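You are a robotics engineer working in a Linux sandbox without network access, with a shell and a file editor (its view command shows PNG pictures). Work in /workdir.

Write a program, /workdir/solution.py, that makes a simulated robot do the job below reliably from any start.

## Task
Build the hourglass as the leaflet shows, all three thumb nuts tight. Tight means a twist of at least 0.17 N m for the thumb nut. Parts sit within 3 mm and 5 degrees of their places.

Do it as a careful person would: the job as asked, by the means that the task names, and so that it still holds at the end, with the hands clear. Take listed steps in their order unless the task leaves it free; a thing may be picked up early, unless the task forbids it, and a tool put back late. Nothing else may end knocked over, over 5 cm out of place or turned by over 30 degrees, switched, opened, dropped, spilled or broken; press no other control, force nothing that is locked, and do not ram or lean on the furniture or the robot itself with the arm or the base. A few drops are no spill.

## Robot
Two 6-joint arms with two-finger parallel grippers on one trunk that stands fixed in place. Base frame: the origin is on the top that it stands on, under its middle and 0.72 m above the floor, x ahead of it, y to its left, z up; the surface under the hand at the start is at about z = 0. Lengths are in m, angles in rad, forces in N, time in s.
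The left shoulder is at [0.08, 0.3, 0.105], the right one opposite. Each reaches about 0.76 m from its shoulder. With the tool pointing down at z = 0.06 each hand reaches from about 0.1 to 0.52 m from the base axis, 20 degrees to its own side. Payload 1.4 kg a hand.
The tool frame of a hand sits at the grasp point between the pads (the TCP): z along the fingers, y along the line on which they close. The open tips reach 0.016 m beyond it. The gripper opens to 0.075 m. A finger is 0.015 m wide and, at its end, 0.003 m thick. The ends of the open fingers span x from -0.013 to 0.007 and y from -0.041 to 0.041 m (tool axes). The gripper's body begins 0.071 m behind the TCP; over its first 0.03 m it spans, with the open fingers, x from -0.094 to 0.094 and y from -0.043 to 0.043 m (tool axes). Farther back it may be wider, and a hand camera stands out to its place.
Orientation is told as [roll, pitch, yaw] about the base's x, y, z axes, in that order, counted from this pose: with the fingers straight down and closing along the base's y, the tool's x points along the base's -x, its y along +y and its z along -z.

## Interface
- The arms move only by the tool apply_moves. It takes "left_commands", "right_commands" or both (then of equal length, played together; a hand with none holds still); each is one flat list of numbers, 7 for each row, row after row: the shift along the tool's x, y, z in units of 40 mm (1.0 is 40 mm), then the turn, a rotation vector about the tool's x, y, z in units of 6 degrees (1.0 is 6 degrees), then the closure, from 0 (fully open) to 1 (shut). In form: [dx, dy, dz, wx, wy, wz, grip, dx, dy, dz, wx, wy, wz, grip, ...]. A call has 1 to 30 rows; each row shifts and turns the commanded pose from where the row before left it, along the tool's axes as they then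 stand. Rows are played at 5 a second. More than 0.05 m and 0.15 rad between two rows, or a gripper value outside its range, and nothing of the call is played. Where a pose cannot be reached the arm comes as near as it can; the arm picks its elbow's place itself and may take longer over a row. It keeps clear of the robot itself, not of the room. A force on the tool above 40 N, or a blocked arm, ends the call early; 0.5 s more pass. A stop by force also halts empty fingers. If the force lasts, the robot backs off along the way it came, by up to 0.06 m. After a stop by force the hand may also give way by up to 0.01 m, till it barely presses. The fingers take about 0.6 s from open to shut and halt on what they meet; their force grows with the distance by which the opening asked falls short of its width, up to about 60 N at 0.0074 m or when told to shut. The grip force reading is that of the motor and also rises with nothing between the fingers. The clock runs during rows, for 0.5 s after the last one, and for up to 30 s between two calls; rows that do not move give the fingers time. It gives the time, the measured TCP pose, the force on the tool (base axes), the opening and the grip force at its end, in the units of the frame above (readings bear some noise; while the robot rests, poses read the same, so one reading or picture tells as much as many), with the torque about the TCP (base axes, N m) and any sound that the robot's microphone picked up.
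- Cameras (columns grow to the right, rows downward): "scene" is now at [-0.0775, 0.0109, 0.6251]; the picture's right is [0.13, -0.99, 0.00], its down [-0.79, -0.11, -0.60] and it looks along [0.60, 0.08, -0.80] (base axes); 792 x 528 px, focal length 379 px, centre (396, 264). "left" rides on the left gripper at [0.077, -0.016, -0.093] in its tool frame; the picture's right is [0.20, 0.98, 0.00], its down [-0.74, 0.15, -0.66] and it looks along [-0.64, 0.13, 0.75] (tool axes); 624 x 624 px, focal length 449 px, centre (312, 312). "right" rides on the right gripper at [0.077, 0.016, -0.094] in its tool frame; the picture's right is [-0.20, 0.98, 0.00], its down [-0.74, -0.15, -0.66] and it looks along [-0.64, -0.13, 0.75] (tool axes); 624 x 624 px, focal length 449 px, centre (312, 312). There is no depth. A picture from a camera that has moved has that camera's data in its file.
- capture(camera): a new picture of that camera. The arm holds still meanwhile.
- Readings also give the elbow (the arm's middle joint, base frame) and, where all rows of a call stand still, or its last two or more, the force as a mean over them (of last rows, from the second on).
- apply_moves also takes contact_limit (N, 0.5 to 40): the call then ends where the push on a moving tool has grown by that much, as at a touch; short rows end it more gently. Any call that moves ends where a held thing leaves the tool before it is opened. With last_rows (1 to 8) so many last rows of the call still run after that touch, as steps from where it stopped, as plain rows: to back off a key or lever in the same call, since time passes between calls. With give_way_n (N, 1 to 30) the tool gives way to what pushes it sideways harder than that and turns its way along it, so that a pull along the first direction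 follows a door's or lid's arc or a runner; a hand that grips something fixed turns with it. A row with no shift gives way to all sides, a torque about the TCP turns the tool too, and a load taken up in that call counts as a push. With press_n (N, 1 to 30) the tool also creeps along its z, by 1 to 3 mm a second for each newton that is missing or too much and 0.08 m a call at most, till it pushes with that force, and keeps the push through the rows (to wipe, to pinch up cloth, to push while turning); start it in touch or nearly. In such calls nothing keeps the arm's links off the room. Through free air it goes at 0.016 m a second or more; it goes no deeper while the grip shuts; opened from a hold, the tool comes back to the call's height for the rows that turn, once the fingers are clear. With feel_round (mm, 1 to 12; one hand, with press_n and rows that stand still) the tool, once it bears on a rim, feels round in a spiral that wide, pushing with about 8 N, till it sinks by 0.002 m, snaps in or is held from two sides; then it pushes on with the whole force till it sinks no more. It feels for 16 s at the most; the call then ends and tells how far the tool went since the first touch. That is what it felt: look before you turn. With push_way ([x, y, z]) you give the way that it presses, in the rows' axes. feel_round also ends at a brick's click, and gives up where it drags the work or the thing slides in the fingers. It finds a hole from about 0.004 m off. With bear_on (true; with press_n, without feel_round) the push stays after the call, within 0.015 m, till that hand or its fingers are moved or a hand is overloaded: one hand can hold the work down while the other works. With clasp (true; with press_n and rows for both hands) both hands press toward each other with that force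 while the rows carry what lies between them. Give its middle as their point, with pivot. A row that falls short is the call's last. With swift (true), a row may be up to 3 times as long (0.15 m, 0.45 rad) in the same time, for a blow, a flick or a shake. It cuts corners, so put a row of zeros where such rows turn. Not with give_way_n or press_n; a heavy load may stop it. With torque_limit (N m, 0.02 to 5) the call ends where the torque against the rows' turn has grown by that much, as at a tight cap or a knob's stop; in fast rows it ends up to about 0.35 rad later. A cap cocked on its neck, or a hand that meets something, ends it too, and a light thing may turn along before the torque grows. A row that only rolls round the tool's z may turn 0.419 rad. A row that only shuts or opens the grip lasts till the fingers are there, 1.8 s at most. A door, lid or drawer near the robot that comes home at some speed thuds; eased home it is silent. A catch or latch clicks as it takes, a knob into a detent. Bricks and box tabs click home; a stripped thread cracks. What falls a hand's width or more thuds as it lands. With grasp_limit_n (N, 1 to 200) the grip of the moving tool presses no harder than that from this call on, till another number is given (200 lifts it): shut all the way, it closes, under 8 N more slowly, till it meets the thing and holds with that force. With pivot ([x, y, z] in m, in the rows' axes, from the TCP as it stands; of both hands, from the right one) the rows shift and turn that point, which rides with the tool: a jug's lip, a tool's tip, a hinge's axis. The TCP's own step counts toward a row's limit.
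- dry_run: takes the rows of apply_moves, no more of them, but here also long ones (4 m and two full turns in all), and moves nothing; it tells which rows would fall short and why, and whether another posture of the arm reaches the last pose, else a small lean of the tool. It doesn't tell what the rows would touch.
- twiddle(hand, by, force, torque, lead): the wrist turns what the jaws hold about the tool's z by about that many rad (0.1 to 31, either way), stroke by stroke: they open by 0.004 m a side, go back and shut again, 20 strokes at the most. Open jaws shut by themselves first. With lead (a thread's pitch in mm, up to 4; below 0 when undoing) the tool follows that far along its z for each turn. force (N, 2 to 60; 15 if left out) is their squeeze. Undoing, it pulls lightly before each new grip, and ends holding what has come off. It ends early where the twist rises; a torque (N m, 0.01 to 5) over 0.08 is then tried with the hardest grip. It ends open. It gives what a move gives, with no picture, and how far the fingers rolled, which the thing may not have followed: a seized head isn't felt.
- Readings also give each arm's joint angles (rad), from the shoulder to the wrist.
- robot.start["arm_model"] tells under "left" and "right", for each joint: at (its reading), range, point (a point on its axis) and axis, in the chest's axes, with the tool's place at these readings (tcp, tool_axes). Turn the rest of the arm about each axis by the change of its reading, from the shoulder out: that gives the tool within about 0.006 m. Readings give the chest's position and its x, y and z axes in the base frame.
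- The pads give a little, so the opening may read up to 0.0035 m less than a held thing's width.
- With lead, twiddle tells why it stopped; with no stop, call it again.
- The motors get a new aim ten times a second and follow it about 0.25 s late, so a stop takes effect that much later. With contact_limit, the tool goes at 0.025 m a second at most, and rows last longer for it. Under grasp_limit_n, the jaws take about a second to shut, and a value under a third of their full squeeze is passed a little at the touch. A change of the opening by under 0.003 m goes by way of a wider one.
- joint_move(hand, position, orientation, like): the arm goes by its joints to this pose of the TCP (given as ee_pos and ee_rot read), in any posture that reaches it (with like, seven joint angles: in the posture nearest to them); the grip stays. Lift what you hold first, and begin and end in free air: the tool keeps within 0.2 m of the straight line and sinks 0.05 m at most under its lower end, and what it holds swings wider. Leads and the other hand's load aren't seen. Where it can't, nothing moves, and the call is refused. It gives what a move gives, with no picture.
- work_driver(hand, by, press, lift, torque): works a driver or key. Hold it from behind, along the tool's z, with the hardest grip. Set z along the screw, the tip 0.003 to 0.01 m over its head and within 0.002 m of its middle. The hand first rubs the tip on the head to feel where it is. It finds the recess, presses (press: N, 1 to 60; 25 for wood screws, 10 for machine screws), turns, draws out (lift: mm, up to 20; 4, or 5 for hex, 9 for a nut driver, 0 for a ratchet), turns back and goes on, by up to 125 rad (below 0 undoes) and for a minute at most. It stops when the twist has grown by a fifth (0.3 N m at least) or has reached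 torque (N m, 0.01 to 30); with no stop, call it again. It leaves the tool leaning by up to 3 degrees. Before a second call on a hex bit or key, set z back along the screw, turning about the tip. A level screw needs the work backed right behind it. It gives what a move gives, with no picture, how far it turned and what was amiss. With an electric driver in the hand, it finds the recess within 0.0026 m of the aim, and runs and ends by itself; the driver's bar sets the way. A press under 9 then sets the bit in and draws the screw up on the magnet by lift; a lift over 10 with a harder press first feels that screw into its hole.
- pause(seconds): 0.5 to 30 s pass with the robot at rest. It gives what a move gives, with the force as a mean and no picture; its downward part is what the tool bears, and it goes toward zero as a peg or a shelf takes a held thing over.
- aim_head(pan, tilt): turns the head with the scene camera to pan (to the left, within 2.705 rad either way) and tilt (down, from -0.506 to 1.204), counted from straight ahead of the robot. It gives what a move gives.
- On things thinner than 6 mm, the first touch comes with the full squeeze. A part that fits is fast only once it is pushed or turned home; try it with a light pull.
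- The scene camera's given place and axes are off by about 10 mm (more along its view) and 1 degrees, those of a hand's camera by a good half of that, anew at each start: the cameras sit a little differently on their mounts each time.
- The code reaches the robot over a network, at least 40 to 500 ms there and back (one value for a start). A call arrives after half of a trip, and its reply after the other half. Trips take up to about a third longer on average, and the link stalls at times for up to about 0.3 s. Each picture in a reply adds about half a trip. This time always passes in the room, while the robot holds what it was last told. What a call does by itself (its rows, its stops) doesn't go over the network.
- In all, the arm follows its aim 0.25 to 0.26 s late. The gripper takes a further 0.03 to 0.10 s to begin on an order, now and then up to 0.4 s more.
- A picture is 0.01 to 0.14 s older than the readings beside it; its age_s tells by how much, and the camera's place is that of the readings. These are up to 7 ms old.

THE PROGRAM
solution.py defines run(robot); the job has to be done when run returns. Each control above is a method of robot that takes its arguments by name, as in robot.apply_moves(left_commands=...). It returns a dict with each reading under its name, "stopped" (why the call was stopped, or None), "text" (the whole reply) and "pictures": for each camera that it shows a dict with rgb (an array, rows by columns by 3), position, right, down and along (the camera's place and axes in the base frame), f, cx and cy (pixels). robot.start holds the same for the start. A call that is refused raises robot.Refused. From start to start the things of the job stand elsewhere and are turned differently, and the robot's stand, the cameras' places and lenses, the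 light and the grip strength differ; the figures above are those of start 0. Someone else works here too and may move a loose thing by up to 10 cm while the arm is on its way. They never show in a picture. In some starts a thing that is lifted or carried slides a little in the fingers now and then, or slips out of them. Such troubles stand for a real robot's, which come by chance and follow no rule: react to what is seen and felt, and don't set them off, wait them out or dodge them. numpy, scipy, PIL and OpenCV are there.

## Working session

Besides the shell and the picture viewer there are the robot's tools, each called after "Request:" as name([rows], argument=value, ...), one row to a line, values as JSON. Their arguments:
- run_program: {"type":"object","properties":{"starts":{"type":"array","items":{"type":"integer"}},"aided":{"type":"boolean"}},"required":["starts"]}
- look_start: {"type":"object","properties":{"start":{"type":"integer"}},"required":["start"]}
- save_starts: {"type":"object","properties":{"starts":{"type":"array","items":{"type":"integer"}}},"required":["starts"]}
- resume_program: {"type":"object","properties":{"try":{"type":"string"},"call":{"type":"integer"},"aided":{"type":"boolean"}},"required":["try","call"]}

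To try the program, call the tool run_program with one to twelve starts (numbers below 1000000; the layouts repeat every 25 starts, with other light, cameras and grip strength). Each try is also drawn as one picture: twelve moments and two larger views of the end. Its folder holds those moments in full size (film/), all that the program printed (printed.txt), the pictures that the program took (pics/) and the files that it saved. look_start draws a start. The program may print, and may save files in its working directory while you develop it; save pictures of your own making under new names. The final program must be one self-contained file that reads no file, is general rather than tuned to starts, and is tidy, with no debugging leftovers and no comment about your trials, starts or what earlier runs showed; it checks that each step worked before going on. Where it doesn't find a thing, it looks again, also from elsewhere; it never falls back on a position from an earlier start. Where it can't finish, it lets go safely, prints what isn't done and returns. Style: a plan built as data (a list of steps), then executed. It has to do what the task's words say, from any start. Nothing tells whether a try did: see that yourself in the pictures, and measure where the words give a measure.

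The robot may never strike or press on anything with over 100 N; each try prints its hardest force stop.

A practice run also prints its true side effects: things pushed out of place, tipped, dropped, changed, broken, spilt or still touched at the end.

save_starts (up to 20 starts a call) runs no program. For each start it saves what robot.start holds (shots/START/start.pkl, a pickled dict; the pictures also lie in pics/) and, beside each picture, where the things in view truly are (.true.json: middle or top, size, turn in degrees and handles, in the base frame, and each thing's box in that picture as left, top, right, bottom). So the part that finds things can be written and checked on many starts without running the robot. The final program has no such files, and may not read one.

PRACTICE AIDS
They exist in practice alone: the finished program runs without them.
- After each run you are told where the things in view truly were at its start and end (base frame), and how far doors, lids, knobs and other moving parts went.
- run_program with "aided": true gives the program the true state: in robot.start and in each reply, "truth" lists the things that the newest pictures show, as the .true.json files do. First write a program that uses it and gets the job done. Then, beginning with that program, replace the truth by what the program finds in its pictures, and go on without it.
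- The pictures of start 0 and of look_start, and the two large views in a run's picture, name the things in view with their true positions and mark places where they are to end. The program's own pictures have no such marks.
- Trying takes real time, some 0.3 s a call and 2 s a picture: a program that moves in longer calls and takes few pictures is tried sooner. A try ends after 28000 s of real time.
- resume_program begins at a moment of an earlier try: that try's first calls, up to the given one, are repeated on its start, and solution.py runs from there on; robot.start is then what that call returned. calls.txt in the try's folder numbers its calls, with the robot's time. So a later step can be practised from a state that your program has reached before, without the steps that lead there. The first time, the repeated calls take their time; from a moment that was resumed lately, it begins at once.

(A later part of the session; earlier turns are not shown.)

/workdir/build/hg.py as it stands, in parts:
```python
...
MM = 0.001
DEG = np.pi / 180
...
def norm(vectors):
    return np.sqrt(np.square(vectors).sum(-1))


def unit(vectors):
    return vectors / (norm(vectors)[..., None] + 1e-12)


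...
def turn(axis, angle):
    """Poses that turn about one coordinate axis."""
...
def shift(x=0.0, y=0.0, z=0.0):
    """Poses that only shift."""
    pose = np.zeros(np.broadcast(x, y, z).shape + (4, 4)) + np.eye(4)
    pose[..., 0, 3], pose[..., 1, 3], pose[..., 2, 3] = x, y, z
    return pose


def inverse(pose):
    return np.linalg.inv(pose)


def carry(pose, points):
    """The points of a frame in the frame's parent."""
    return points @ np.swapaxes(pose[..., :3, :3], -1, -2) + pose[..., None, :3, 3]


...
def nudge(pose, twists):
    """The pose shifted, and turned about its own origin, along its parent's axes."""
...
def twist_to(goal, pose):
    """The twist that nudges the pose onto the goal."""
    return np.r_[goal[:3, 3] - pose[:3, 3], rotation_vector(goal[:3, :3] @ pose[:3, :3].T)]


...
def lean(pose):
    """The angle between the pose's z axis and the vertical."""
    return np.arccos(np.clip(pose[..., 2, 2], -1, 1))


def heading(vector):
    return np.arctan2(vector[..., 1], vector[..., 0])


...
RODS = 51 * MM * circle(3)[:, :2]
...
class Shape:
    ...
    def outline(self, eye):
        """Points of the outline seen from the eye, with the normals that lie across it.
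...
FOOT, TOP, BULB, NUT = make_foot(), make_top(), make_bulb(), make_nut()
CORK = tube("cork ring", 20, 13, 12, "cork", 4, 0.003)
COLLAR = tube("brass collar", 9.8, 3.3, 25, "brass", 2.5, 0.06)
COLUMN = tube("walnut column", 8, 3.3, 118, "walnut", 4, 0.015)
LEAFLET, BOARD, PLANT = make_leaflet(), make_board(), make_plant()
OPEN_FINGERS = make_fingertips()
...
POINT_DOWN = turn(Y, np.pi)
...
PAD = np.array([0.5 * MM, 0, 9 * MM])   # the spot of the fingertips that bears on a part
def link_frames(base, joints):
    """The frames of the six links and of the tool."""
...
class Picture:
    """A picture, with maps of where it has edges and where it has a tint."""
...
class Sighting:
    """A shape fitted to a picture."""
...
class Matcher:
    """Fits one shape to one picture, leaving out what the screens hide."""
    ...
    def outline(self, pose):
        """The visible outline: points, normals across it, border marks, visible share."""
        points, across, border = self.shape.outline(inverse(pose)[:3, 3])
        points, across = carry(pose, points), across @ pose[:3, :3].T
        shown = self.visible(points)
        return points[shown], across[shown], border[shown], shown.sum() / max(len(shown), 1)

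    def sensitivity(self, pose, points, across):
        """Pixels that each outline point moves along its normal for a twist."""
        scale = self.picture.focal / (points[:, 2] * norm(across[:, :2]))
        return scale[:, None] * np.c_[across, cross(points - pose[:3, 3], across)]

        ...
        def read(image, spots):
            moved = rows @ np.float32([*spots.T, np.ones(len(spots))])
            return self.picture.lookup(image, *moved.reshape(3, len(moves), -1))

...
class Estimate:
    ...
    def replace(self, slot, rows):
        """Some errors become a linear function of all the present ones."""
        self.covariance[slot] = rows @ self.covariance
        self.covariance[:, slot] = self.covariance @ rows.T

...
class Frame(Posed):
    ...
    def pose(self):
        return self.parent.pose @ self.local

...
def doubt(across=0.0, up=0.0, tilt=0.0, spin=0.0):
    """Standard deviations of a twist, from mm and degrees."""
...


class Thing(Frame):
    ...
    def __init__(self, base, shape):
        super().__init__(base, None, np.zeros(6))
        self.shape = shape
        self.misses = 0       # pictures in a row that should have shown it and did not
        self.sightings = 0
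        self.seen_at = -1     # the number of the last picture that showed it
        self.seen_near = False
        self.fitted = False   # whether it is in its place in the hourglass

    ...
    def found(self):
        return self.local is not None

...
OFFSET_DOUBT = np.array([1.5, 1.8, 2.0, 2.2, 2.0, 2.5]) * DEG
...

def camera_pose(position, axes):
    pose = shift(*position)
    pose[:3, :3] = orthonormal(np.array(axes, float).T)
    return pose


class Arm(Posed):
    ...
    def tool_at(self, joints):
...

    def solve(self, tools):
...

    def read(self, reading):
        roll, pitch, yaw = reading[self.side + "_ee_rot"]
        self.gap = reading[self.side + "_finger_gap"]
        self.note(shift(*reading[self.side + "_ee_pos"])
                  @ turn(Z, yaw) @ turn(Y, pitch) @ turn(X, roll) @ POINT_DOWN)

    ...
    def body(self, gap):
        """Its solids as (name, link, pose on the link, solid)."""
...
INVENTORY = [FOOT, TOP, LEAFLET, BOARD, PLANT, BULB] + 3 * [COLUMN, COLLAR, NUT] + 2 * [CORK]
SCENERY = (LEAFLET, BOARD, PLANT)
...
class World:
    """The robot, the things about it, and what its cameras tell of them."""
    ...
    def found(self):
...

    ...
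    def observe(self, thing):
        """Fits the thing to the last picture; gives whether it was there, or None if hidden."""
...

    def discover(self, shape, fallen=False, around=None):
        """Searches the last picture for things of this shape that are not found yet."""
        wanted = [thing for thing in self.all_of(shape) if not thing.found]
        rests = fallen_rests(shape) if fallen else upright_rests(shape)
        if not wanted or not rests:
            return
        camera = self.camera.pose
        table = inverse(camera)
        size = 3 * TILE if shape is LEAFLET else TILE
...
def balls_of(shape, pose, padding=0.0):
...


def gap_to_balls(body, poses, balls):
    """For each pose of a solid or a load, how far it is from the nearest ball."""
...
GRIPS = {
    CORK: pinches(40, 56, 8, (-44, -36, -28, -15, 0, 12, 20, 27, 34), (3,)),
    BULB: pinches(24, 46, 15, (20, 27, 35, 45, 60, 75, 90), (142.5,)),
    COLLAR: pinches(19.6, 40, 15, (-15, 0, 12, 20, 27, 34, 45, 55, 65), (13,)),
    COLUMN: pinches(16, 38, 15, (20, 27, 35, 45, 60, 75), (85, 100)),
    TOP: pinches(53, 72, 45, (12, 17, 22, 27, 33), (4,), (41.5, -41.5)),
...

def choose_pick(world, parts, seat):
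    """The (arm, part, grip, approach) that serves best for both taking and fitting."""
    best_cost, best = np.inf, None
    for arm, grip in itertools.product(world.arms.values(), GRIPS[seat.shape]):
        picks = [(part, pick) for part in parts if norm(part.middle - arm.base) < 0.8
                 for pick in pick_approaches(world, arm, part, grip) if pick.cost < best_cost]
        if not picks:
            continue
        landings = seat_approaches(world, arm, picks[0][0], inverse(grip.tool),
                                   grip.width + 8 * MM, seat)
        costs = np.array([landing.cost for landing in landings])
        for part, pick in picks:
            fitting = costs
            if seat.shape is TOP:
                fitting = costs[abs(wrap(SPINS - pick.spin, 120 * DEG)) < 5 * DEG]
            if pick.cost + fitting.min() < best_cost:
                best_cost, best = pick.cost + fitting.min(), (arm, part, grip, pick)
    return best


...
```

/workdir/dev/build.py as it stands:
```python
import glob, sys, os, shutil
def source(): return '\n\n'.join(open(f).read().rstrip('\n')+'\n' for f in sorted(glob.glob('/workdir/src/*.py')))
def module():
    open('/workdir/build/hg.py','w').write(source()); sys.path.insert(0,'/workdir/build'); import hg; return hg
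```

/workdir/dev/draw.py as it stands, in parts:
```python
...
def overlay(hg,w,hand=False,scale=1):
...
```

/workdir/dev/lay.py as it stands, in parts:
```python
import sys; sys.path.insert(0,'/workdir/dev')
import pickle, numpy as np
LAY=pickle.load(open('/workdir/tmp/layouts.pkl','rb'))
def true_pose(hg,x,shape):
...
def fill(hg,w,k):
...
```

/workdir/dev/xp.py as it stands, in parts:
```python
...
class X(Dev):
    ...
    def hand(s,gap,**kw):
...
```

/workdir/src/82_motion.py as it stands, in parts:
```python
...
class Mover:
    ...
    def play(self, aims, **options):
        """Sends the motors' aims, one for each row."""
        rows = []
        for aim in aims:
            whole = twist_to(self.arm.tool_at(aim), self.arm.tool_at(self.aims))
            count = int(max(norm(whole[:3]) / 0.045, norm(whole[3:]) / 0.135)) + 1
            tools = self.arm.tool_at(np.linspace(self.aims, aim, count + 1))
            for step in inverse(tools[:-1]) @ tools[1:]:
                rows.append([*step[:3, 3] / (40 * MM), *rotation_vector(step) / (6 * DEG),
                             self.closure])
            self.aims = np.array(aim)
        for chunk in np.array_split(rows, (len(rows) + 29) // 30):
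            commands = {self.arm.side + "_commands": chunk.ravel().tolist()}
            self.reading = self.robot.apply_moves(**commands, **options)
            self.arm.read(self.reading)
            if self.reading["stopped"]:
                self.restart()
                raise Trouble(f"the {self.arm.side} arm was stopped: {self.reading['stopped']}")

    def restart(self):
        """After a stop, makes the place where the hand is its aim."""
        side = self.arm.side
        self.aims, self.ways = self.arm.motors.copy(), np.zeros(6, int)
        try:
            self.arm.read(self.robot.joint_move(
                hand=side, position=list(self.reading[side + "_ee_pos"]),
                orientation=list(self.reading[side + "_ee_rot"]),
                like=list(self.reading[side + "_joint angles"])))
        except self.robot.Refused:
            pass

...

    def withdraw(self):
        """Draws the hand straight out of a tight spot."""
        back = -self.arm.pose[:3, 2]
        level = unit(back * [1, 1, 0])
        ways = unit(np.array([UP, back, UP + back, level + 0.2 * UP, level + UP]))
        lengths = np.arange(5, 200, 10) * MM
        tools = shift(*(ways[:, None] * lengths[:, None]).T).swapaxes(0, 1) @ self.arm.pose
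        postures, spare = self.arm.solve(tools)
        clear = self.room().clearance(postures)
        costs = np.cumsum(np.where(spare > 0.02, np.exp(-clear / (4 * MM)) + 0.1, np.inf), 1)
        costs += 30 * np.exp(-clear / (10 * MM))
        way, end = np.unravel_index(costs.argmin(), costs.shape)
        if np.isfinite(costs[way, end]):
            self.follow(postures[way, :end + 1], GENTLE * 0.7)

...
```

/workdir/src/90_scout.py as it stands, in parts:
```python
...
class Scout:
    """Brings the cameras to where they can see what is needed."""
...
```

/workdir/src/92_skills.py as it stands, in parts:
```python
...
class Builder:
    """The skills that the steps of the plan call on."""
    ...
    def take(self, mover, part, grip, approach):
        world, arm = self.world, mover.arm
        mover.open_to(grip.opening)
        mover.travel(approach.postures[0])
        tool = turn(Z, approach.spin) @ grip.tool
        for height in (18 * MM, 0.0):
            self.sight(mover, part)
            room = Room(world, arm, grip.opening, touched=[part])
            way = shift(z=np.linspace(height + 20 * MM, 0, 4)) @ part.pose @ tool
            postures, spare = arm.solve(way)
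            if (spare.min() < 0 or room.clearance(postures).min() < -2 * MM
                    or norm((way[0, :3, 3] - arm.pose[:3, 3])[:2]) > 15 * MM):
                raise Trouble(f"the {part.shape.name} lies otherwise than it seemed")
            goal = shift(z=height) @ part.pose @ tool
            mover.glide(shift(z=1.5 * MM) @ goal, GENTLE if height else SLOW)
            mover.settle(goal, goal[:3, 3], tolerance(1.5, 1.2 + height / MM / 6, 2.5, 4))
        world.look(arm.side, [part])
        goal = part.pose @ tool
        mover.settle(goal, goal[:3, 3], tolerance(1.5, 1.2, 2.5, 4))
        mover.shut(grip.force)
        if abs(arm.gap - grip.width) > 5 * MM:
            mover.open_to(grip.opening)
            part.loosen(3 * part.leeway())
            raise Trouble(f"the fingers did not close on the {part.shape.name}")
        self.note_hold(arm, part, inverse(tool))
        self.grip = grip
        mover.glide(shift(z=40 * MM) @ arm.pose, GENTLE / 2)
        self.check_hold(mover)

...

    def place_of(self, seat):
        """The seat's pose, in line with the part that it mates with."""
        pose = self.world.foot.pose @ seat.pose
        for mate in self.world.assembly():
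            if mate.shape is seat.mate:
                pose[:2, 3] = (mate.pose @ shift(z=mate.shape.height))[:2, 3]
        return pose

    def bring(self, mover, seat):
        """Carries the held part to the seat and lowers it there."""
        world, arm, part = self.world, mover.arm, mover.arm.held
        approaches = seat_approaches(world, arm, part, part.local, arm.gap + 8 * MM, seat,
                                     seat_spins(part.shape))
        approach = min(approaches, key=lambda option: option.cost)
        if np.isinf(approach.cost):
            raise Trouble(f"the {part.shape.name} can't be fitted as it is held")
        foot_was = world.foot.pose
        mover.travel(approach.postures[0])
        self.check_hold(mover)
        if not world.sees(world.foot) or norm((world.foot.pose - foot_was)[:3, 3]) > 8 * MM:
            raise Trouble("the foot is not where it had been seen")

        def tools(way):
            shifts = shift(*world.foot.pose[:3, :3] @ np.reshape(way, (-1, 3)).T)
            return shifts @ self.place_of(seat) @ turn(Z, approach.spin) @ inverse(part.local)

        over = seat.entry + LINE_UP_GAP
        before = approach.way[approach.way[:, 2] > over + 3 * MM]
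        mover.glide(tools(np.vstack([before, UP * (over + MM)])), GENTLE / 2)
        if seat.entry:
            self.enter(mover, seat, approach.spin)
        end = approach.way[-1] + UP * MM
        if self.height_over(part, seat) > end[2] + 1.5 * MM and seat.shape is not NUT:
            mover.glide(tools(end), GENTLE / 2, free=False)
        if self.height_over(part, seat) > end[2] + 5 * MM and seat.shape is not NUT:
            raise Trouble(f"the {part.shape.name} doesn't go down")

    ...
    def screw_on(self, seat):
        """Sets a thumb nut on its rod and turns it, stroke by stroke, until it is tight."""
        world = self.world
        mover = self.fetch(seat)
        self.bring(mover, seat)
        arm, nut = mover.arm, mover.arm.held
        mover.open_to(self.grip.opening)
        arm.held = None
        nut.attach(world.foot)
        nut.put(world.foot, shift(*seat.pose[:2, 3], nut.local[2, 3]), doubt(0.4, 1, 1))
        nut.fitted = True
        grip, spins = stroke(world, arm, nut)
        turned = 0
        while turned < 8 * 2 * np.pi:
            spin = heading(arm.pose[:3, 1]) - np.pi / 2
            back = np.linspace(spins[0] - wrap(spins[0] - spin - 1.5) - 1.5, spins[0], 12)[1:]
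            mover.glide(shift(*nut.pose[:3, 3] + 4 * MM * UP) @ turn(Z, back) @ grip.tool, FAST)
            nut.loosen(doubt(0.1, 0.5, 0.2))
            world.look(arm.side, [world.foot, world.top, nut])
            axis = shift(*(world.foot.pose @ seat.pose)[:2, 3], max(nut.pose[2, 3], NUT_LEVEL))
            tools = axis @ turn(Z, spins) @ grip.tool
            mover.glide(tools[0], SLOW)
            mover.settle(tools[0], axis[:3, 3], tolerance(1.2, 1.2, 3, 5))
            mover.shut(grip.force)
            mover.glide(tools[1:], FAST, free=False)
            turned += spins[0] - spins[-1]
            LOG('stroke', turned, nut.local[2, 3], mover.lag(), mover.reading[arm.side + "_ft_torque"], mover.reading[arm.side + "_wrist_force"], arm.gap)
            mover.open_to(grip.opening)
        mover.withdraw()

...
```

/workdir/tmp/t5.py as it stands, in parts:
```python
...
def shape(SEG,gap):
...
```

```bash
cd /workdir; cat > dev/harness.py <<'E'
"""development harness: tracing, checkpoints, truth comparison"""
import os; os.environ.setdefault('OMP_NUM_THREADS','1'); os.environ.setdefault('OPENBLAS_NUM_THREADS','1')
import sys, types, pickle, time, traceback, functools, io, linecache, builtins
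sys.path.insert(0,'/workdir/dev')
import numpy as np, cv2
import build, draw
np.set_printoptions(precision=3,suppress=True,linewidth=220)
def load(src=None,path='hg_src.py'):
    src=src or build.source()
    if path: open(path,'w').write(src)
    hg=types.ModuleType('hg'); sys.modules['hg']=hg
    linecache.cache['hg.py']=(len(src),None,src.splitlines(True),'hg.py')
    exec(compile(src,'hg.py','exec'),hg.__dict__); hg.LOG=lambda *a:None; return hg
def shared(hg):
    return {k:v for k,v in vars(hg).items() if isinstance(v,hg.Shape)}
def dump(hg,obj,path,robot):
    ids={id(v):k for k,v in shared(hg).items()}
    class P(pickle.Pickler):
        def persistent_id(s,o):
            if o is robot: return 'robot'
            if isinstance(o,hg.Picture): return 'none'
            return ids.get(id(o))
    P(open(path,'wb')).dump(obj)
def undump(hg,path,robot=None):
    class U(pickle.Unpickler):
        def persistent_load(s,k): return robot if k=='robot' else None if k=='none' else getattr(hg,k)
    return U(open(path,'rb')).load()
def short(a):
    if isinstance(a,np.ndarray):
        if a.shape==(4,4): return 'P'+str((a[:3,3]*1000).round(1))
        return str(a) if a.size<8 else 'arr%s'%(a.shape,)
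    if hasattr(a,'shape') and hasattr(a.shape,'name'): return a.shape.name.split()[-1]
    if hasattr(a,'name'): return a.name.split()[-1]
    if hasattr(a,'side'): return a.side
    if hasattr(a,'arm'): return a.arm.side
    if isinstance(a,(float,np.floating)): return '%.4g'%a
    if isinstance(a,(list,tuple)): return '['+','.join(short(x) for x in a[:6])+']'
    if isinstance(a,(int,str,bool,np.bool_,type(None))): return str(a)
    return type(a).__name__
class Spy:
    def __init__(s,robot,out):
        s.r=robot; s.start=robot.start; s.Refused=robot.Refused; s.n=0; s.t=robot.start['time_s']; s.out=out; s.depth=0
        s.truth=robot.start.get('truth'); s.pics=0; s.replies=open('replies.pkl','wb'); s.shot=None
    def log(s,*a): print('%4d %6.1f %s'%(s.n,s.t,' '*s.depth)+' '.join(x if isinstance(x,str) else short(x) for x in a),file=s.out,flush=True)
    def __getattr__(s,name):
        f=getattr(s.r,name)
        def call(**kw):
            try: r=f(**kw)
            except s.Refused as e:
                s.log('REFUSED',name,str(e)[:300]); raise
            if name!='dry_run': s.n+=1
            s.t=r.get('time_s',s.t); s.truth=r.get('truth',s.truth); s.last=r
            pickle.dump((s.n,name,kw,{k:v for k,v in r.items() if k!='pictures'}),s.replies); s.replies.flush()
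            if r.get('stopped'): s.log('STOPPED',name,r['stopped'])
            for l in r.get('text','').split('\n'):
                if 'heard' in l or 'short' in l: s.log('TEXT',l[:200])
            return r
        return call
TRACE={'Builder':None,'Scout':None,'Mover':['travel','settle','withdraw','shut','open_to','restart','glide'],'World':['forget']}
QUIET={'holder','place_of','height_over','nearest','sits','note_hold','comb','park'}
def instrument(hg,spy,pics=True):
    from lay import true_pose
    hg.LOG=spy.log
    hg.print=lambda *a:(spy.log('PRINT',*a), builtins.print(*a) if not a[0].startswith('  ') else None)
    def wrap(owner,name):
        f=getattr(owner,name); meth=isinstance(owner,type)
        @functools.wraps(f)
        def g(*a,**k):
            args=' '.join(short(x) for x in a[meth:]); leaf=meth and owner.__name__ in ('Mover','World') or not meth
            if not leaf: spy.log(name,args)
            spy.depth+=1; c=time.process_time(); n=spy.n; r='EXC'
            try:
                r=f(*a,**k); return r
            finally:
                spy.depth-=1
                if leaf: spy.log(name,args,'->',short(r),'calls %d cpu %.1f'%(spy.n-n,time.process_time()-c),*(['gap %.1f'%(a[0].arm.gap*1000)] if name=='shut' else []))
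        setattr(owner,name,g)
    for cn,names in TRACE.items():
        c=getattr(hg,cn)
        for n in names or [n for n,v in vars(c).items() if isinstance(v,types.FunctionType) and n[0]!='_' and n not in QUIET]:
            if hasattr(c,n): wrap(c,n)
    for n in ('choose_pick','stroke'):
        if hasattr(hg,n): wrap(hg,n)
    def err(w,t):
        T=[x for x in spy.truth or [] if x['name'].replace('faux ','')==t.shape.name]
        if not T: return ''
        m=t.middle; x=min(T,key=lambda x:np.linalg.norm(np.array(x['centre'])-m))
        if t.shape in hg.SCENERY: e=(t.pose[:3,3]-true_pose(hg,x,t.shape)[:3,3])*1000
        else: e=(m-x['centre'])*1000
        return '(%.0f,%.0f,%.0f%s)'%(*e,' t%.0f/%.0f'%(np.degrees(hg.lean(t.pose)),x['tilt']) if x['tilt']>1.5 or hg.lean(t.pose)>.03 else '')
    take_in=hg.World.take_in; discover=hg.World.discover; observe=hg.World.observe; res={}
    def obs(w,t):
        res[t]=r=observe(w,t); return r
    hg.World.observe=obs
    def ti(w,eye,shot,things=None):
        res.clear(); c=time.process_time()
        if pics: dump(hg,(w,eye,{k:v for k,v in shot.items() if k!='rgb'},things),'st/%04d.pkl'%spy.n,spy); cv2.imwrite('st/%04d.png'%spy.n,shot['rgb'][:,:,::-1])
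        take_in(w,eye,shot,things)
        spy.log('look',eye,'cpu %.1f'%(time.process_time()-c),*['%s%s%s'%('' if r else '!',short(t)[:4],err(w,t)) for t,r in res.items() if r is not None and t.found],
                *['held?'+err(w,a.held) for a in w.arms.values() if a.held and res.get(a.held,1) is None])
        if pics: cv2.imwrite('ov/%04d.jpg'%spy.n,draw.overlay(hg,w),[1,88])
    hg.World.take_in=ti
    def di(w,shape,*a,**k):
        was=set(w.found()); c=time.process_time(); discover(w,shape,*a,**k); new=[t for t in w.found() if t not in was]
        if new or time.process_time()-c>1: spy.log('discover',shape,*a,'cpu %.1f'%(time.process_time()-c),*['%s%s'%((t.middle*1000).round(),err(w,t)) for t in new])
    hg.World.discover=di
    attempt=hg.attempt
    def at(builder,action,*a):
        spy.builder=builder
        k=next((i for i,s in enumerate(hg.FULL) if a and s.seat is a[-1]),-1)
        def act(*a):
            dump(hg,(builder,k,spy.n),'ck/%04d_%d.pkl'%(spy.n,k),spy); spy.log('=== step',k,hg.FULL[k].title if k>=0 else 'other'); spy.step=k
            return getattr(builder,action.__name__)(*a[1:]) if k>=0 else action(*a)
        return attempt(builder,act,*a)
    hg.attempt=at; hg.FULL=list(hg.PLAN)
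def run(robot,hg=None,pics=True,steps=None,after=None):
    hg=hg or load()
    for d in ('st','ov','ck'): os.makedirs(d,exist_ok=True)
    spy=Spy(robot,open('trace.txt','w')); instrument(hg,spy,pics); spy.step=-1
    if steps is not None: hg.PLAN=[hg.FULL[i] for i in steps]
    try:
        if robot.start['time_s']>1:
            b,k,spy.n=undump(hg,open('/workdir/dev/resume.txt').read().strip(),spy)
            hg.PLAN=[s for s in hg.PLAN if hg.FULL.index(s) in range(k,99)] if False else [s for s in hg.PLAN if any(s is f for f in hg.FULL[k:])]
            hg.Scout.survey=lambda s:None; hg.Builder.__new__=lambda c,*a:b; hg.Builder.__init__=lambda *a:None
        hg.run(spy)
        if after: after(hg,spy)
    except Exception:
        spy.log(traceback.format_exc()); print(traceback.format_exc()[-700:])
    n=sum('PRINT   ' in l for l in open('trace.txt'))
    print('step',spy.step,'calls',spy.n,'t %.0f'%spy.t,'cpu %.0f'%time.process_time(),'retries',n)
E
cat > dev/mock.py <<'E'
"""kinematic mock of the robot with ideal vision: logic checks only.  python3 dev/mock.py layout"""
import sys, os; sys.path.insert(0,'/workdir/dev')
import harness, numpy as np
from lay import LAY, true_pose
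k=int(sys.argv[1]); d='/workdir/tmp/mock/%d'%k; os.system('rm -rf '+d); os.makedirs(d); os.chdir(d)
hg=harness.load(); from hg import *
import pickle
rng=np.random.default_rng(k+int(os.environ.get('SEED',0)))
class T:
    def __init__(s,shape,pose): s.shape,s.pose=shape,pose; s.on=None
class A: pass
class Mock:
    class Refused(Exception): pass
    def __init__(s):
        st=pickle.load(open('/workdir/shots/%d/start.pkl'%k,'rb')); s.t=0
        s.things=[T(sh,true_pose(hg,x,sh)) for x in LAY[k%25] for sh in set(INVENTORY) if sh.name==x['name'].replace('faux ','')]
        s.foot=next(t for t in s.things if t.shape is FOOT); s.arms={}; s.w=World(type('R',(),{'start':st}))
        for side,a in s.w.arms.items():
            m=s.arms[side]=A(); m.a=a; m.motors=a.motors.copy(); m.cmd=a.tool_at(a.motors); m.bias=rng.normal(size=6)*OFFSET_DOUBT*.8; m.gap=.075; m.held=None
            m.cam=nudge(a.mount,rng.normal(size=6)*doubt(4,4,.3,.3)); m.fr=FRICTION*rng.uniform(.7,1.3,6)
        s.cam0=st['pictures']['scene']; s.pan0,s.tilt0=s.pan,s.tilt=st['head pan, tilt']; s.camerr=rng.normal(size=6)*doubt(5,10,.5,.5); s.worst={}
        s.start=s.reply('scene')
    def tool(s,m): return m.a.tool_at(m.motors+m.bias)
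    def reply(s,eye=None):
        r={'stopped':None,'time_s':s.t,'text':'','pictures':{}}
        for side,m in s.arms.items():
            P=m.a.tool_at(m.motors); R=(P@inverse(POINT_DOWN))[:3,:3]
            r.update({side+'_ee_pos':P[:3,3].tolist(),side+'_ee_rot':[np.arctan2(R[2,1],R[2,2]),-np.arcsin(R[2,0]),np.arctan2(R[1,0],R[0,0])],side+'_finger_gap':m.gap,
                      side+'_ft_torque':[0,0,0],side+'_wrist_force':[0,0,0],side+'_joint angles':[0]*7})
        r['truth']=[{'name':t.shape.name,'centre':(t.pose@shift(z=t.shape.height/2))[:3,3],'yaw':0,'tilt':np.degrees(lean(t.pose))} for t in s.things if t.shape not in SCENERY]
        if eye:
            if eye=='scene':
                c=s.cam0; P=camera_pose(c['position'],[c['right'],c['down'],c['along']]); H=lambda p,t:shift(-.04,0,.6)@turn(Z,p)@turn(Y,t)
                P=H(s.pan,s.tilt)@inverse(H(s.pan0,s.tilt0))@P; s.eye=P@nudge(np.eye(4),s.camerr); f,W,Hh=379,792,528
            else: m=s.arms[eye]; P=m.a.tool_at(m.motors)@m.a.mount; s.eye=s.tool(m)@m.cam; f,W,Hh=449,624,624; s.hand=m
            r['pictures'][eye]=dict(position=P[:3,3],right=P[:3,0],down=P[:3,1],along=P[:3,2],f=f,cx=W/2,cy=Hh/2,size=(W,Hh))
        return r
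    def capture(s,camera): s.t+=.4; return s.reply(camera)
    def aim_head(s,pan,tilt): s.pan,s.tilt=pan,tilt; s.t+=1; return s.reply()
    def pause(s,seconds): s.t+=seconds; return s.reply()
    def drop(s,t):
        L=inverse(s.foot.pose)@t.pose; xy=L[:2,3]; rod=RODS[norm(RODS-xy).argmin()]; z=0; upright=lean(t.pose)<.6
        if t.shape in (COLLAR,COLUMN,NUT) and norm(rod-xy)<.003: xy=rod; z={COLLAR:.018,COLUMN:.043,NUT:min(.179,t.pose[2,3]) if t.on else .179}[t.shape]; t.on=True
        elif norm(xy)<.003: z={CORK:.155 if L[2,3]>.1 else .013,BULB:.013,TOP:.161}[t.shape]
        elif norm(xy)<.067: z=.018
        if upright:
            if abs(t.pose[2,3]-z)>.006: spy_log('MOCK fall %s %.0f mm'%(t.shape.name,(t.pose[2,3]-z)*1000))
            t.pose=s.foot.pose@shift(*xy,z)@turn(Z,heading(L[:3,0]))
    def apply_moves(s,**kw):
        s.t+=.9
        for side,m in s.arms.items():
            for row in np.reshape(kw.get(side+'_commands',[]),(-1,7)):
                if norm(row[:3])*.04>.05 or norm(row[3:6])*6*DEG>.15: raise s.Refused('row too long')
                s.t+=.2; m.cmd=m.cmd@nudge(np.eye(4),np.r_[row[:3]*.04,row[3:6]*6*DEG]); aim,spare=m.a.solve(m.cmd)
                if spare<-.02: spy_log('MOCK unreachable',aim)
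                m.motors=np.clip(m.motors,aim-m.fr*rng.uniform(.93,1.07,6),aim+m.fr*rng.uniform(.93,1.07,6)); tool=s.tool(m); gap=.075*(1-row[6])
                if m.held:
                    t=m.held
                    if t.shape is NUT and t.on:
                        spin=heading(tool[:3,1]); t.pose[2,3]=max(.173,t.pose[2,3]+wrap(spin-m.spin)/(2*np.pi)*MM); m.spin=spin
                    else: t.pose=tool@m.inhand
                    if gap>m.gap+.001: s.drop(t); m.held=None
                if not m.held:
                    if gap<m.gap-.001:
                        for t in s.things:
                            if t.shape in GRIPS:
                                w=GRIPS[t.shape][0].width; L=inverse(tool)@t.pose; pad=(inverse(L)@shift(*PAD))[:3,3]
                                off=norm(pad[:2])-(.0415 if t.shape is TOP else 0)
                                if gap<w<m.gap and abs(off)<.012 and -.002<pad[2]<t.shape.height+.008:
                                    if t.shape is not TOP and not (t.shape is NUT and t.on): t.pose=shift(*-tool[:3,1]*(L@shift(z=pad[2]))[1,3])@t.pose
                                    m.held=t; m.inhand=inverse(tool)@t.pose; m.gap=w-.001; m.spin=heading(tool[:3,1])
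                    if not m.held: m.gap=gap
                if m.gap<.002:
                    for t in s.things:
                        if t.shape is CORK and abs(t.pose[2,3]-.018)<1e-4:
                            P=carry(tool,SHUT_FINGERS); v=(t.pose[:3,3]-P[P[:,2]<.03])[:,:2]
                            if len(v) and norm(v).min()<.02:
                                u=v[norm(v).argmin()]; t.pose[:2,3]+=unit(u)*(.02-norm(u))
                                if norm((t.pose-s.foot.pose)[:2,3])<.003: t.pose[:3,3]=*s.foot.pose[:2,3],.013
                fr=link_frames(m.a.base,m.motors+m.bias)
                for t in s.things:
                    if t is m.held: continue
                    B=balls_of(t.shape,t.pose)
                    for name,link,local,solid in m.a.body(m.gap):
                        g=gap_to_balls(solid,(fr[link]@local)[None],B)[0]
                        if g<-.001 and not (name=='tip' and t.shape is not FOOT): spy_log('MOCK touch',name,t.shape.name,'%.1f'%(g*1000))
        return s.reply()
def spy_log(*a): hg.LOG(*a)
M=Mock()
def pic(s,shot): s.size=np.array(shot['size']); s.focal=shot['f']; s.centre=np.array([shot['cx'],shot['cy']])-.5
hg.Picture.__init__=pic; hg.World.learn_table_tone=lambda s:None
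def aligned(t,pose):
    P=inverse(M.eye)@t.pose; per={FOOT:120*DEG,TOP:120*DEG,BOARD:np.pi,LEAFLET:2*np.pi}.get(t.shape); a=heading((inverse(P)@pose)[:3,0])
    return P@turn(Z,a if per is None else per*round(a/per))
def fit(s,pose,cov):
    if len(s.outline(pose)[0])<8: return Sighting(pose)
    C=[inverse(M.hand.cam)] if s.shape is OPEN_FINGERS else [aligned(t,pose) for t in M.things if t.shape is s.shape]
    miss=Sighting(pose,s.outline(pose)[3],.1,0)
    if not C: return miss
    P=min(C,key=lambda P:norm((P-pose)[:3,3])); e=twist_to(P,pose)
    if e@np.linalg.solve(cov+np.diag(doubt(1,1,1,1)**2),e)>30: return miss
    pts,ac,b,shown=s.outline(P)
    if len(pts)<8: return Sighting(pose)
    R=s.sensitivity(P,pts,ac); w=np.minimum(1,s.shape.spacing*s.picture.focal/pts[:,2]/4)/.36; w*=min(1,130/w.sum()); I=R.T@(w[:,None]*R)
    return Sighting(P,shown,.85,.5,I,.5*R.T@(np.sqrt(w)*rng.normal(size=len(w))))
hg.Matcher.fit=fit
def cand(s,shape,rests,table,tiles,size):
    out=[]
    for t in M.things:
        if t.shape is shape and len(tiles) and norm(tiles-t.pose[:2,3]).min()<size and not any(m.held is t for m in M.arms.values()):
            r=min(rests,key=lambda r:norm(r.pose[:3,2]-t.pose[:3,2]))
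            if norm(r.pose[:3,2]-t.pose[:3,2])<.4 and t.pose[2,3]<.04: out.append((inverse(M.eye)@t.pose,r))
    return out
hg.World.candidates=cand
harness.run(M,hg,pics=False,steps=eval(sys.argv[2]) if len(sys.argv)>2 else None)
E
cat > solution.py <<'E'
import sys
sys.path.insert(0, '/workdir/dev')
import harness
def run(robot):
    harness.run(robot)
E
time timeout 550 python3 dev/mock.py 1; tail -n 60 tmp/mock/1/trace.txt | cut -c1-220
```

```text
Stopped: the hand can't look there. Not done: lay a cork ring in the foot's recess; stand the bulb in the ring; put the other cork ring on the bulb; put a collar on rod 1; put a collar on rod 2; put a collar on rod 3; put a column on rod 1; put a column on rod 2; put a column on rod 3; put the marble top on; screw a thumb nut tight on rod 1; screw a thumb nut tight on rod 2; screw a thumb nut tight on rod 3.
step -1 calls 102 t 161 cpu 23 retries 5
  59  106.5  view left [0.085 0.151 0.009] 0.3 nut
  59  106.5 PRINT   the hand can't look there; trying again
  59  106.5 recover 
  60  108.2  withdraw  -> None calls 1 cpu 0.1
  60  108.2 === step -1 other
  60  108.2 survey 
  60  108.2  look scene cpu 0.2 !foot(-0,0,-0) !top(0,0,0) !leaf !bulb(-0,0,-0) !colu(-0,0,-0) !coll(0,0,-0) !nut(-0,0,-0) !colu(-0,0,-0) !coll(0,1,-0) !nut(0,0,-0) !colu(-0,0,-0) !coll(0,0,-0) !nut(-0,0,0) !ring(-0,0,-0
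  62  112.6  sweep_head [foot,top,leaflet,column,board,bulb] [0.7,-0.7]
  64  114.0   look scene cpu 0.2 foot(-0,0,-0) top(0,0,0) leaf bulb(-0,0,-0) colu(-0,0,-0) coll(0,0,-0) nut(-0,0,-0) colu(-0,0,-0) coll(0,1,-0) nut(-0,0,-0) colu(-0,0,-0) coll(0,0,-0) nut(-0,0,0) ring(-0,0,-0)
  66  115.4   look scene cpu 0.2 foot(-0,0,-0) top(0,0,0) leaf colu(-0,0,-0) coll(0,0,-0) nut(-0,0,-0) colu(-0,0,-0) coll(0,0,-0) nut(-0,0,-0) colu(-0,0,-0) coll(0,0,-0) ring(-0,0,-0)
  66  115.4   MOCK unreachable [ 0.752  0.638  0.369  1.612 -0.01  -0.073]
  66  115.4   MOCK unreachable [ 0.651  0.719  0.24   1.657 -0.024 -0.092]
  66  115.4   MOCK unreachable [ 0.551  0.738  0.24   1.636 -0.038 -0.111]
  66  115.4   MOCK unreachable [ 0.564  0.723  0.24   1.648 -0.011 -0.13 ]
  66  115.4   MOCK unreachable [ 0.604  0.696  0.24   1.657 -0.011 -0.122]
  67  119.7  travel [ 1.43 -0.15  1.3   1.45  0.    0.  ] -> None calls 1 cpu 0.5
  67  119.7  sweep_head [foot,top,leaflet,column,board,bulb] [-0.55,0.1,0.7]
  69  121.1   look scene cpu 0.1 foot(-0,0,-0) top(0,0,0) leaf bulb(-0,0,-0) colu(-0,0,-0) coll(0,0,-0) nut(-0,0,-0) colu(-0,0,-0) coll(0,0,-0) nut(-0,0,-0) colu(-0,0,-0) coll(0,0,-0) nut(-0,0,0) ring(-0,0,-0)
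  71  122.5   look scene cpu 0.2 foot(-0,0,-0) top(0,0,0) leaf bulb(-0,0,-0) colu(-0,0,-0) coll(0,0,-0) nut(-0,0,-0) colu(-0,0,-0) coll(0,0,-0) nut(-0,0,-0) colu(-0,0,-0) coll(0,0,-0) nut(-0,0,0) ring(-0,0,-0)
  73  123.9   look scene cpu 0.2 foot(-0,0,-0) top(0,0,0) leaf bulb(-0,0,-0) colu(-0,0,-0) coll(0,0,-1) nut(-0,0,-0) colu(0,0,-0) coll(0,0,-0) nut(-0,0,-0) colu(-0,0,-0) coll(0,0,-0) nut(-0,0,0) ring(-0,0,-0)
  73  123.9  ready left
  73  123.9  view left [0.085 0.151 0.009] 0.3 nut
  73  123.9 PRINT   the hand can't look there; trying again
  73  123.9 recover 
  74  125.6  withdraw  -> None calls 1 cpu 0.1
  74  125.6 === step -1 other
  74  125.6 survey 
  74  125.6  look scene cpu 0.1 !foot(-0,0,-0) !top(0,0,0) !leaf !bulb(-0,0,-0) !colu(-0,0,-0) !coll(0,0,-1) !nut(-0,0,-0) !colu(0,0,-0) !coll(0,0,-0) !nut(-0,0,-0) !colu(-0,0,-0) !coll(0,0,-0) !nut(-0,0,0) !ring(-0,0,-0
  76  130.0  sweep_head [foot,top,leaflet,column,board,bulb] [0.7,-0.7]
  78  131.4   look scene cpu 0.2 foot(-0,0,-0) top(0,0,0) leaf bulb(-0,0,-0) colu(-0,0,-0) coll(0,0,-1) nut(-0,0,-0) colu(0,0,-0) coll(0,0,-0) nut(-0,0,-0) colu(-0,0,-0) coll(0,0,-0) nut(-0,0,0) ring(-0,0,-0)
  80  132.8   look scene cpu 0.2 foot(-0,0,-0) top(0,0,-0) leaf colu(-0,0,-0) coll(0,0,-1) nut(-0,0,-0) colu(-0,0,-0) coll(0,0,-0) nut(-0,0,-0) colu(-0,0,-0) coll(0,0,-0) ring(-0,0,-0)
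  80  132.8   MOCK unreachable [ 0.504  0.645  0.332  1.654 -0.057 -0.134]
  80  132.8   MOCK unreachable [ 0.529  0.625  0.351  1.616 -0.059 -0.16 ]
  81  136.9  travel [ 1.43 -0.15  1.3   1.45  0.    0.  ] -> None calls 1 cpu 0.6
  81  136.9  sweep_head [foot,top,leaflet,column,board,bulb] [-0.55,0.1,0.7]
  83  138.3   look scene cpu 0.2 foot(-0,0,-0) top(0,0,-0) leaf bulb(-0,1,-0) colu(0,1,-0) coll(0,0,-1) nut(-0,0,-0) colu(-0,0,-0) coll(0,1,-0) nut(-0,0,-0) colu(-0,0,-0) coll(0,0,-0) nut(-0,0,0) ring(-0,0,-0)
  85  139.7   look scene cpu 0.2 foot(-0,0,-0) top(0,0,-0) leaf bulb(-0,1,-0) colu(0,0,-0) coll(0,0,-1) nut(-0,0,-0) colu(-0,0,-0) coll(0,0,-0) nut(-0,0,-0) colu(-0,0,-0) coll(0,0,-0) nut(-0,0,0) ring(-0,0,-0)
  87  141.1   look scene cpu 0.2 foot(-0,0,-0) top(0,0,-0) leaf bulb(-0,1,-0) colu(-0,0,-0) coll(0,0,-1) nut(-0,0,-0) colu(-0,0,-0) coll(0,0,-0) nut(-0,0,-0) colu(-0,0,-0) coll(0,0,-0) nut(-0,0,0) ring(-0,0,-0)
  87  141.1  ready left
  87  141.1  view left [0.085 0.151 0.009] 0.3 nut
  87  141.1 PRINT   the hand can't look there; trying again
  87  141.1 recover 
  88  142.8  withdraw  -> None calls 1 cpu 0.1
  88  142.8 === step -1 other
  88  142.8 survey 
  88  142.8  look scene cpu 0.1 !foot(-0,0,-0) !top(0,0,-0) !leaf !bulb(-0,1,-0) !colu(-0,0,-0) !coll(0,0,-1) !nut(-0,0,-0) !colu(-0,0,-0) !coll(0,0,-0) !nut(-0,0,-0) !colu(-0,0,-0) !coll(0,0,-0) !nut(-0,0,0) !ring(-0,0,
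  90  146.8  sweep_head [foot,top,leaflet,column,board,bulb] [0.7,-0.7]
  92  148.2   look scene cpu 0.2 foot(-0,0,-0) top(0,0,-0) leaf bulb(-0,1,-0) colu(-0,1,-0) coll(0,0,-1) nut(-0,0,-0) colu(-0,0,-0) coll(0,1,-0) nut(-0,0,-0) colu(-0,0,-0) coll(0,0,-0) nut(-0,0,0) ring(-0,0,-0)
  94  149.6   look scene cpu 0.2 foot(-0,0,-0) top(0,0,-0) leaf colu(-0,0,-0) coll(0,0,-1) nut(-0,0,-0) colu(-0,0,-0) coll(0,0,-0) nut(-0,0,-0) colu(-0,0,-0) coll(0,0,-0) ring(-0,0,-0)
  94  149.6   MOCK unreachable [ 0.46   0.556  0.465  1.572 -0.08  -0.201]
  95  153.5  travel [ 1.43 -0.15  1.3   1.45  0.    0.  ] -> None calls 1 cpu 0.7
  95  153.5  sweep_head [foot,top,leaflet,column,board,bulb] [-0.55,0.1,0.7]
  97  154.9   look scene cpu 0.2 foot(-0,0,-0) top(0,0,-0) leaf bulb(-0,1,-0) colu(-0,1,-0) coll(0,0,-1) nut(-0,0,-0) colu(-0,0,-0) coll(0,1,-0) nut(-0,0,-0) colu(-0,0,-0) coll(0,0,-0) nut(-0,0,0) ring(-0,0,-0)
  99  156.3   look scene cpu 0.2 foot(-0,0,-0) top(0,0,-0) leaf bulb(-0,1,-0) colu(-0,1,-0) coll(0,0,-1) nut(-0,0,-0) colu(-0,1,-0) coll(0,1,-0) nut(-0,0,-0) colu(-0,0,-0) coll(0,0,-0) nut(-0,0,0) ring(-0,0,-0)
 101  157.7   look scene cpu 0.2 foot(-0,0,-0) top(0,0,-0) leaf bulb(-0,1,-0) colu(-0,1,-0) coll(0,0,-1) nut(-0,0,-0) colu(-0,0,-0) coll(0,0,-0) nut(-0,0,-0) colu(-0,0,-0) coll(0,0,-0) nut(-0,0,0) ring(-0,0,-0)
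 101  157.7  ready left
 101  157.7  view left [0.085 0.151 0.009] 0.3 nut
 101  157.7 PRINT Stopped: the hand can't look there. Not done: lay a cork ring in the foot's recess; stand the bulb in the ring; put the other cork ring on the bulb; put a collar on rod 1; put a collar on rod 2; put a c
 101  157.7 let_go 
 102  161.2  travel [ 1.43 -0.15  1.3   1.45  0.    0.  ] -> None calls 1 cpu 0.5
real	0m23.503s
user	0m22.885s
sys	0m0.201s
```

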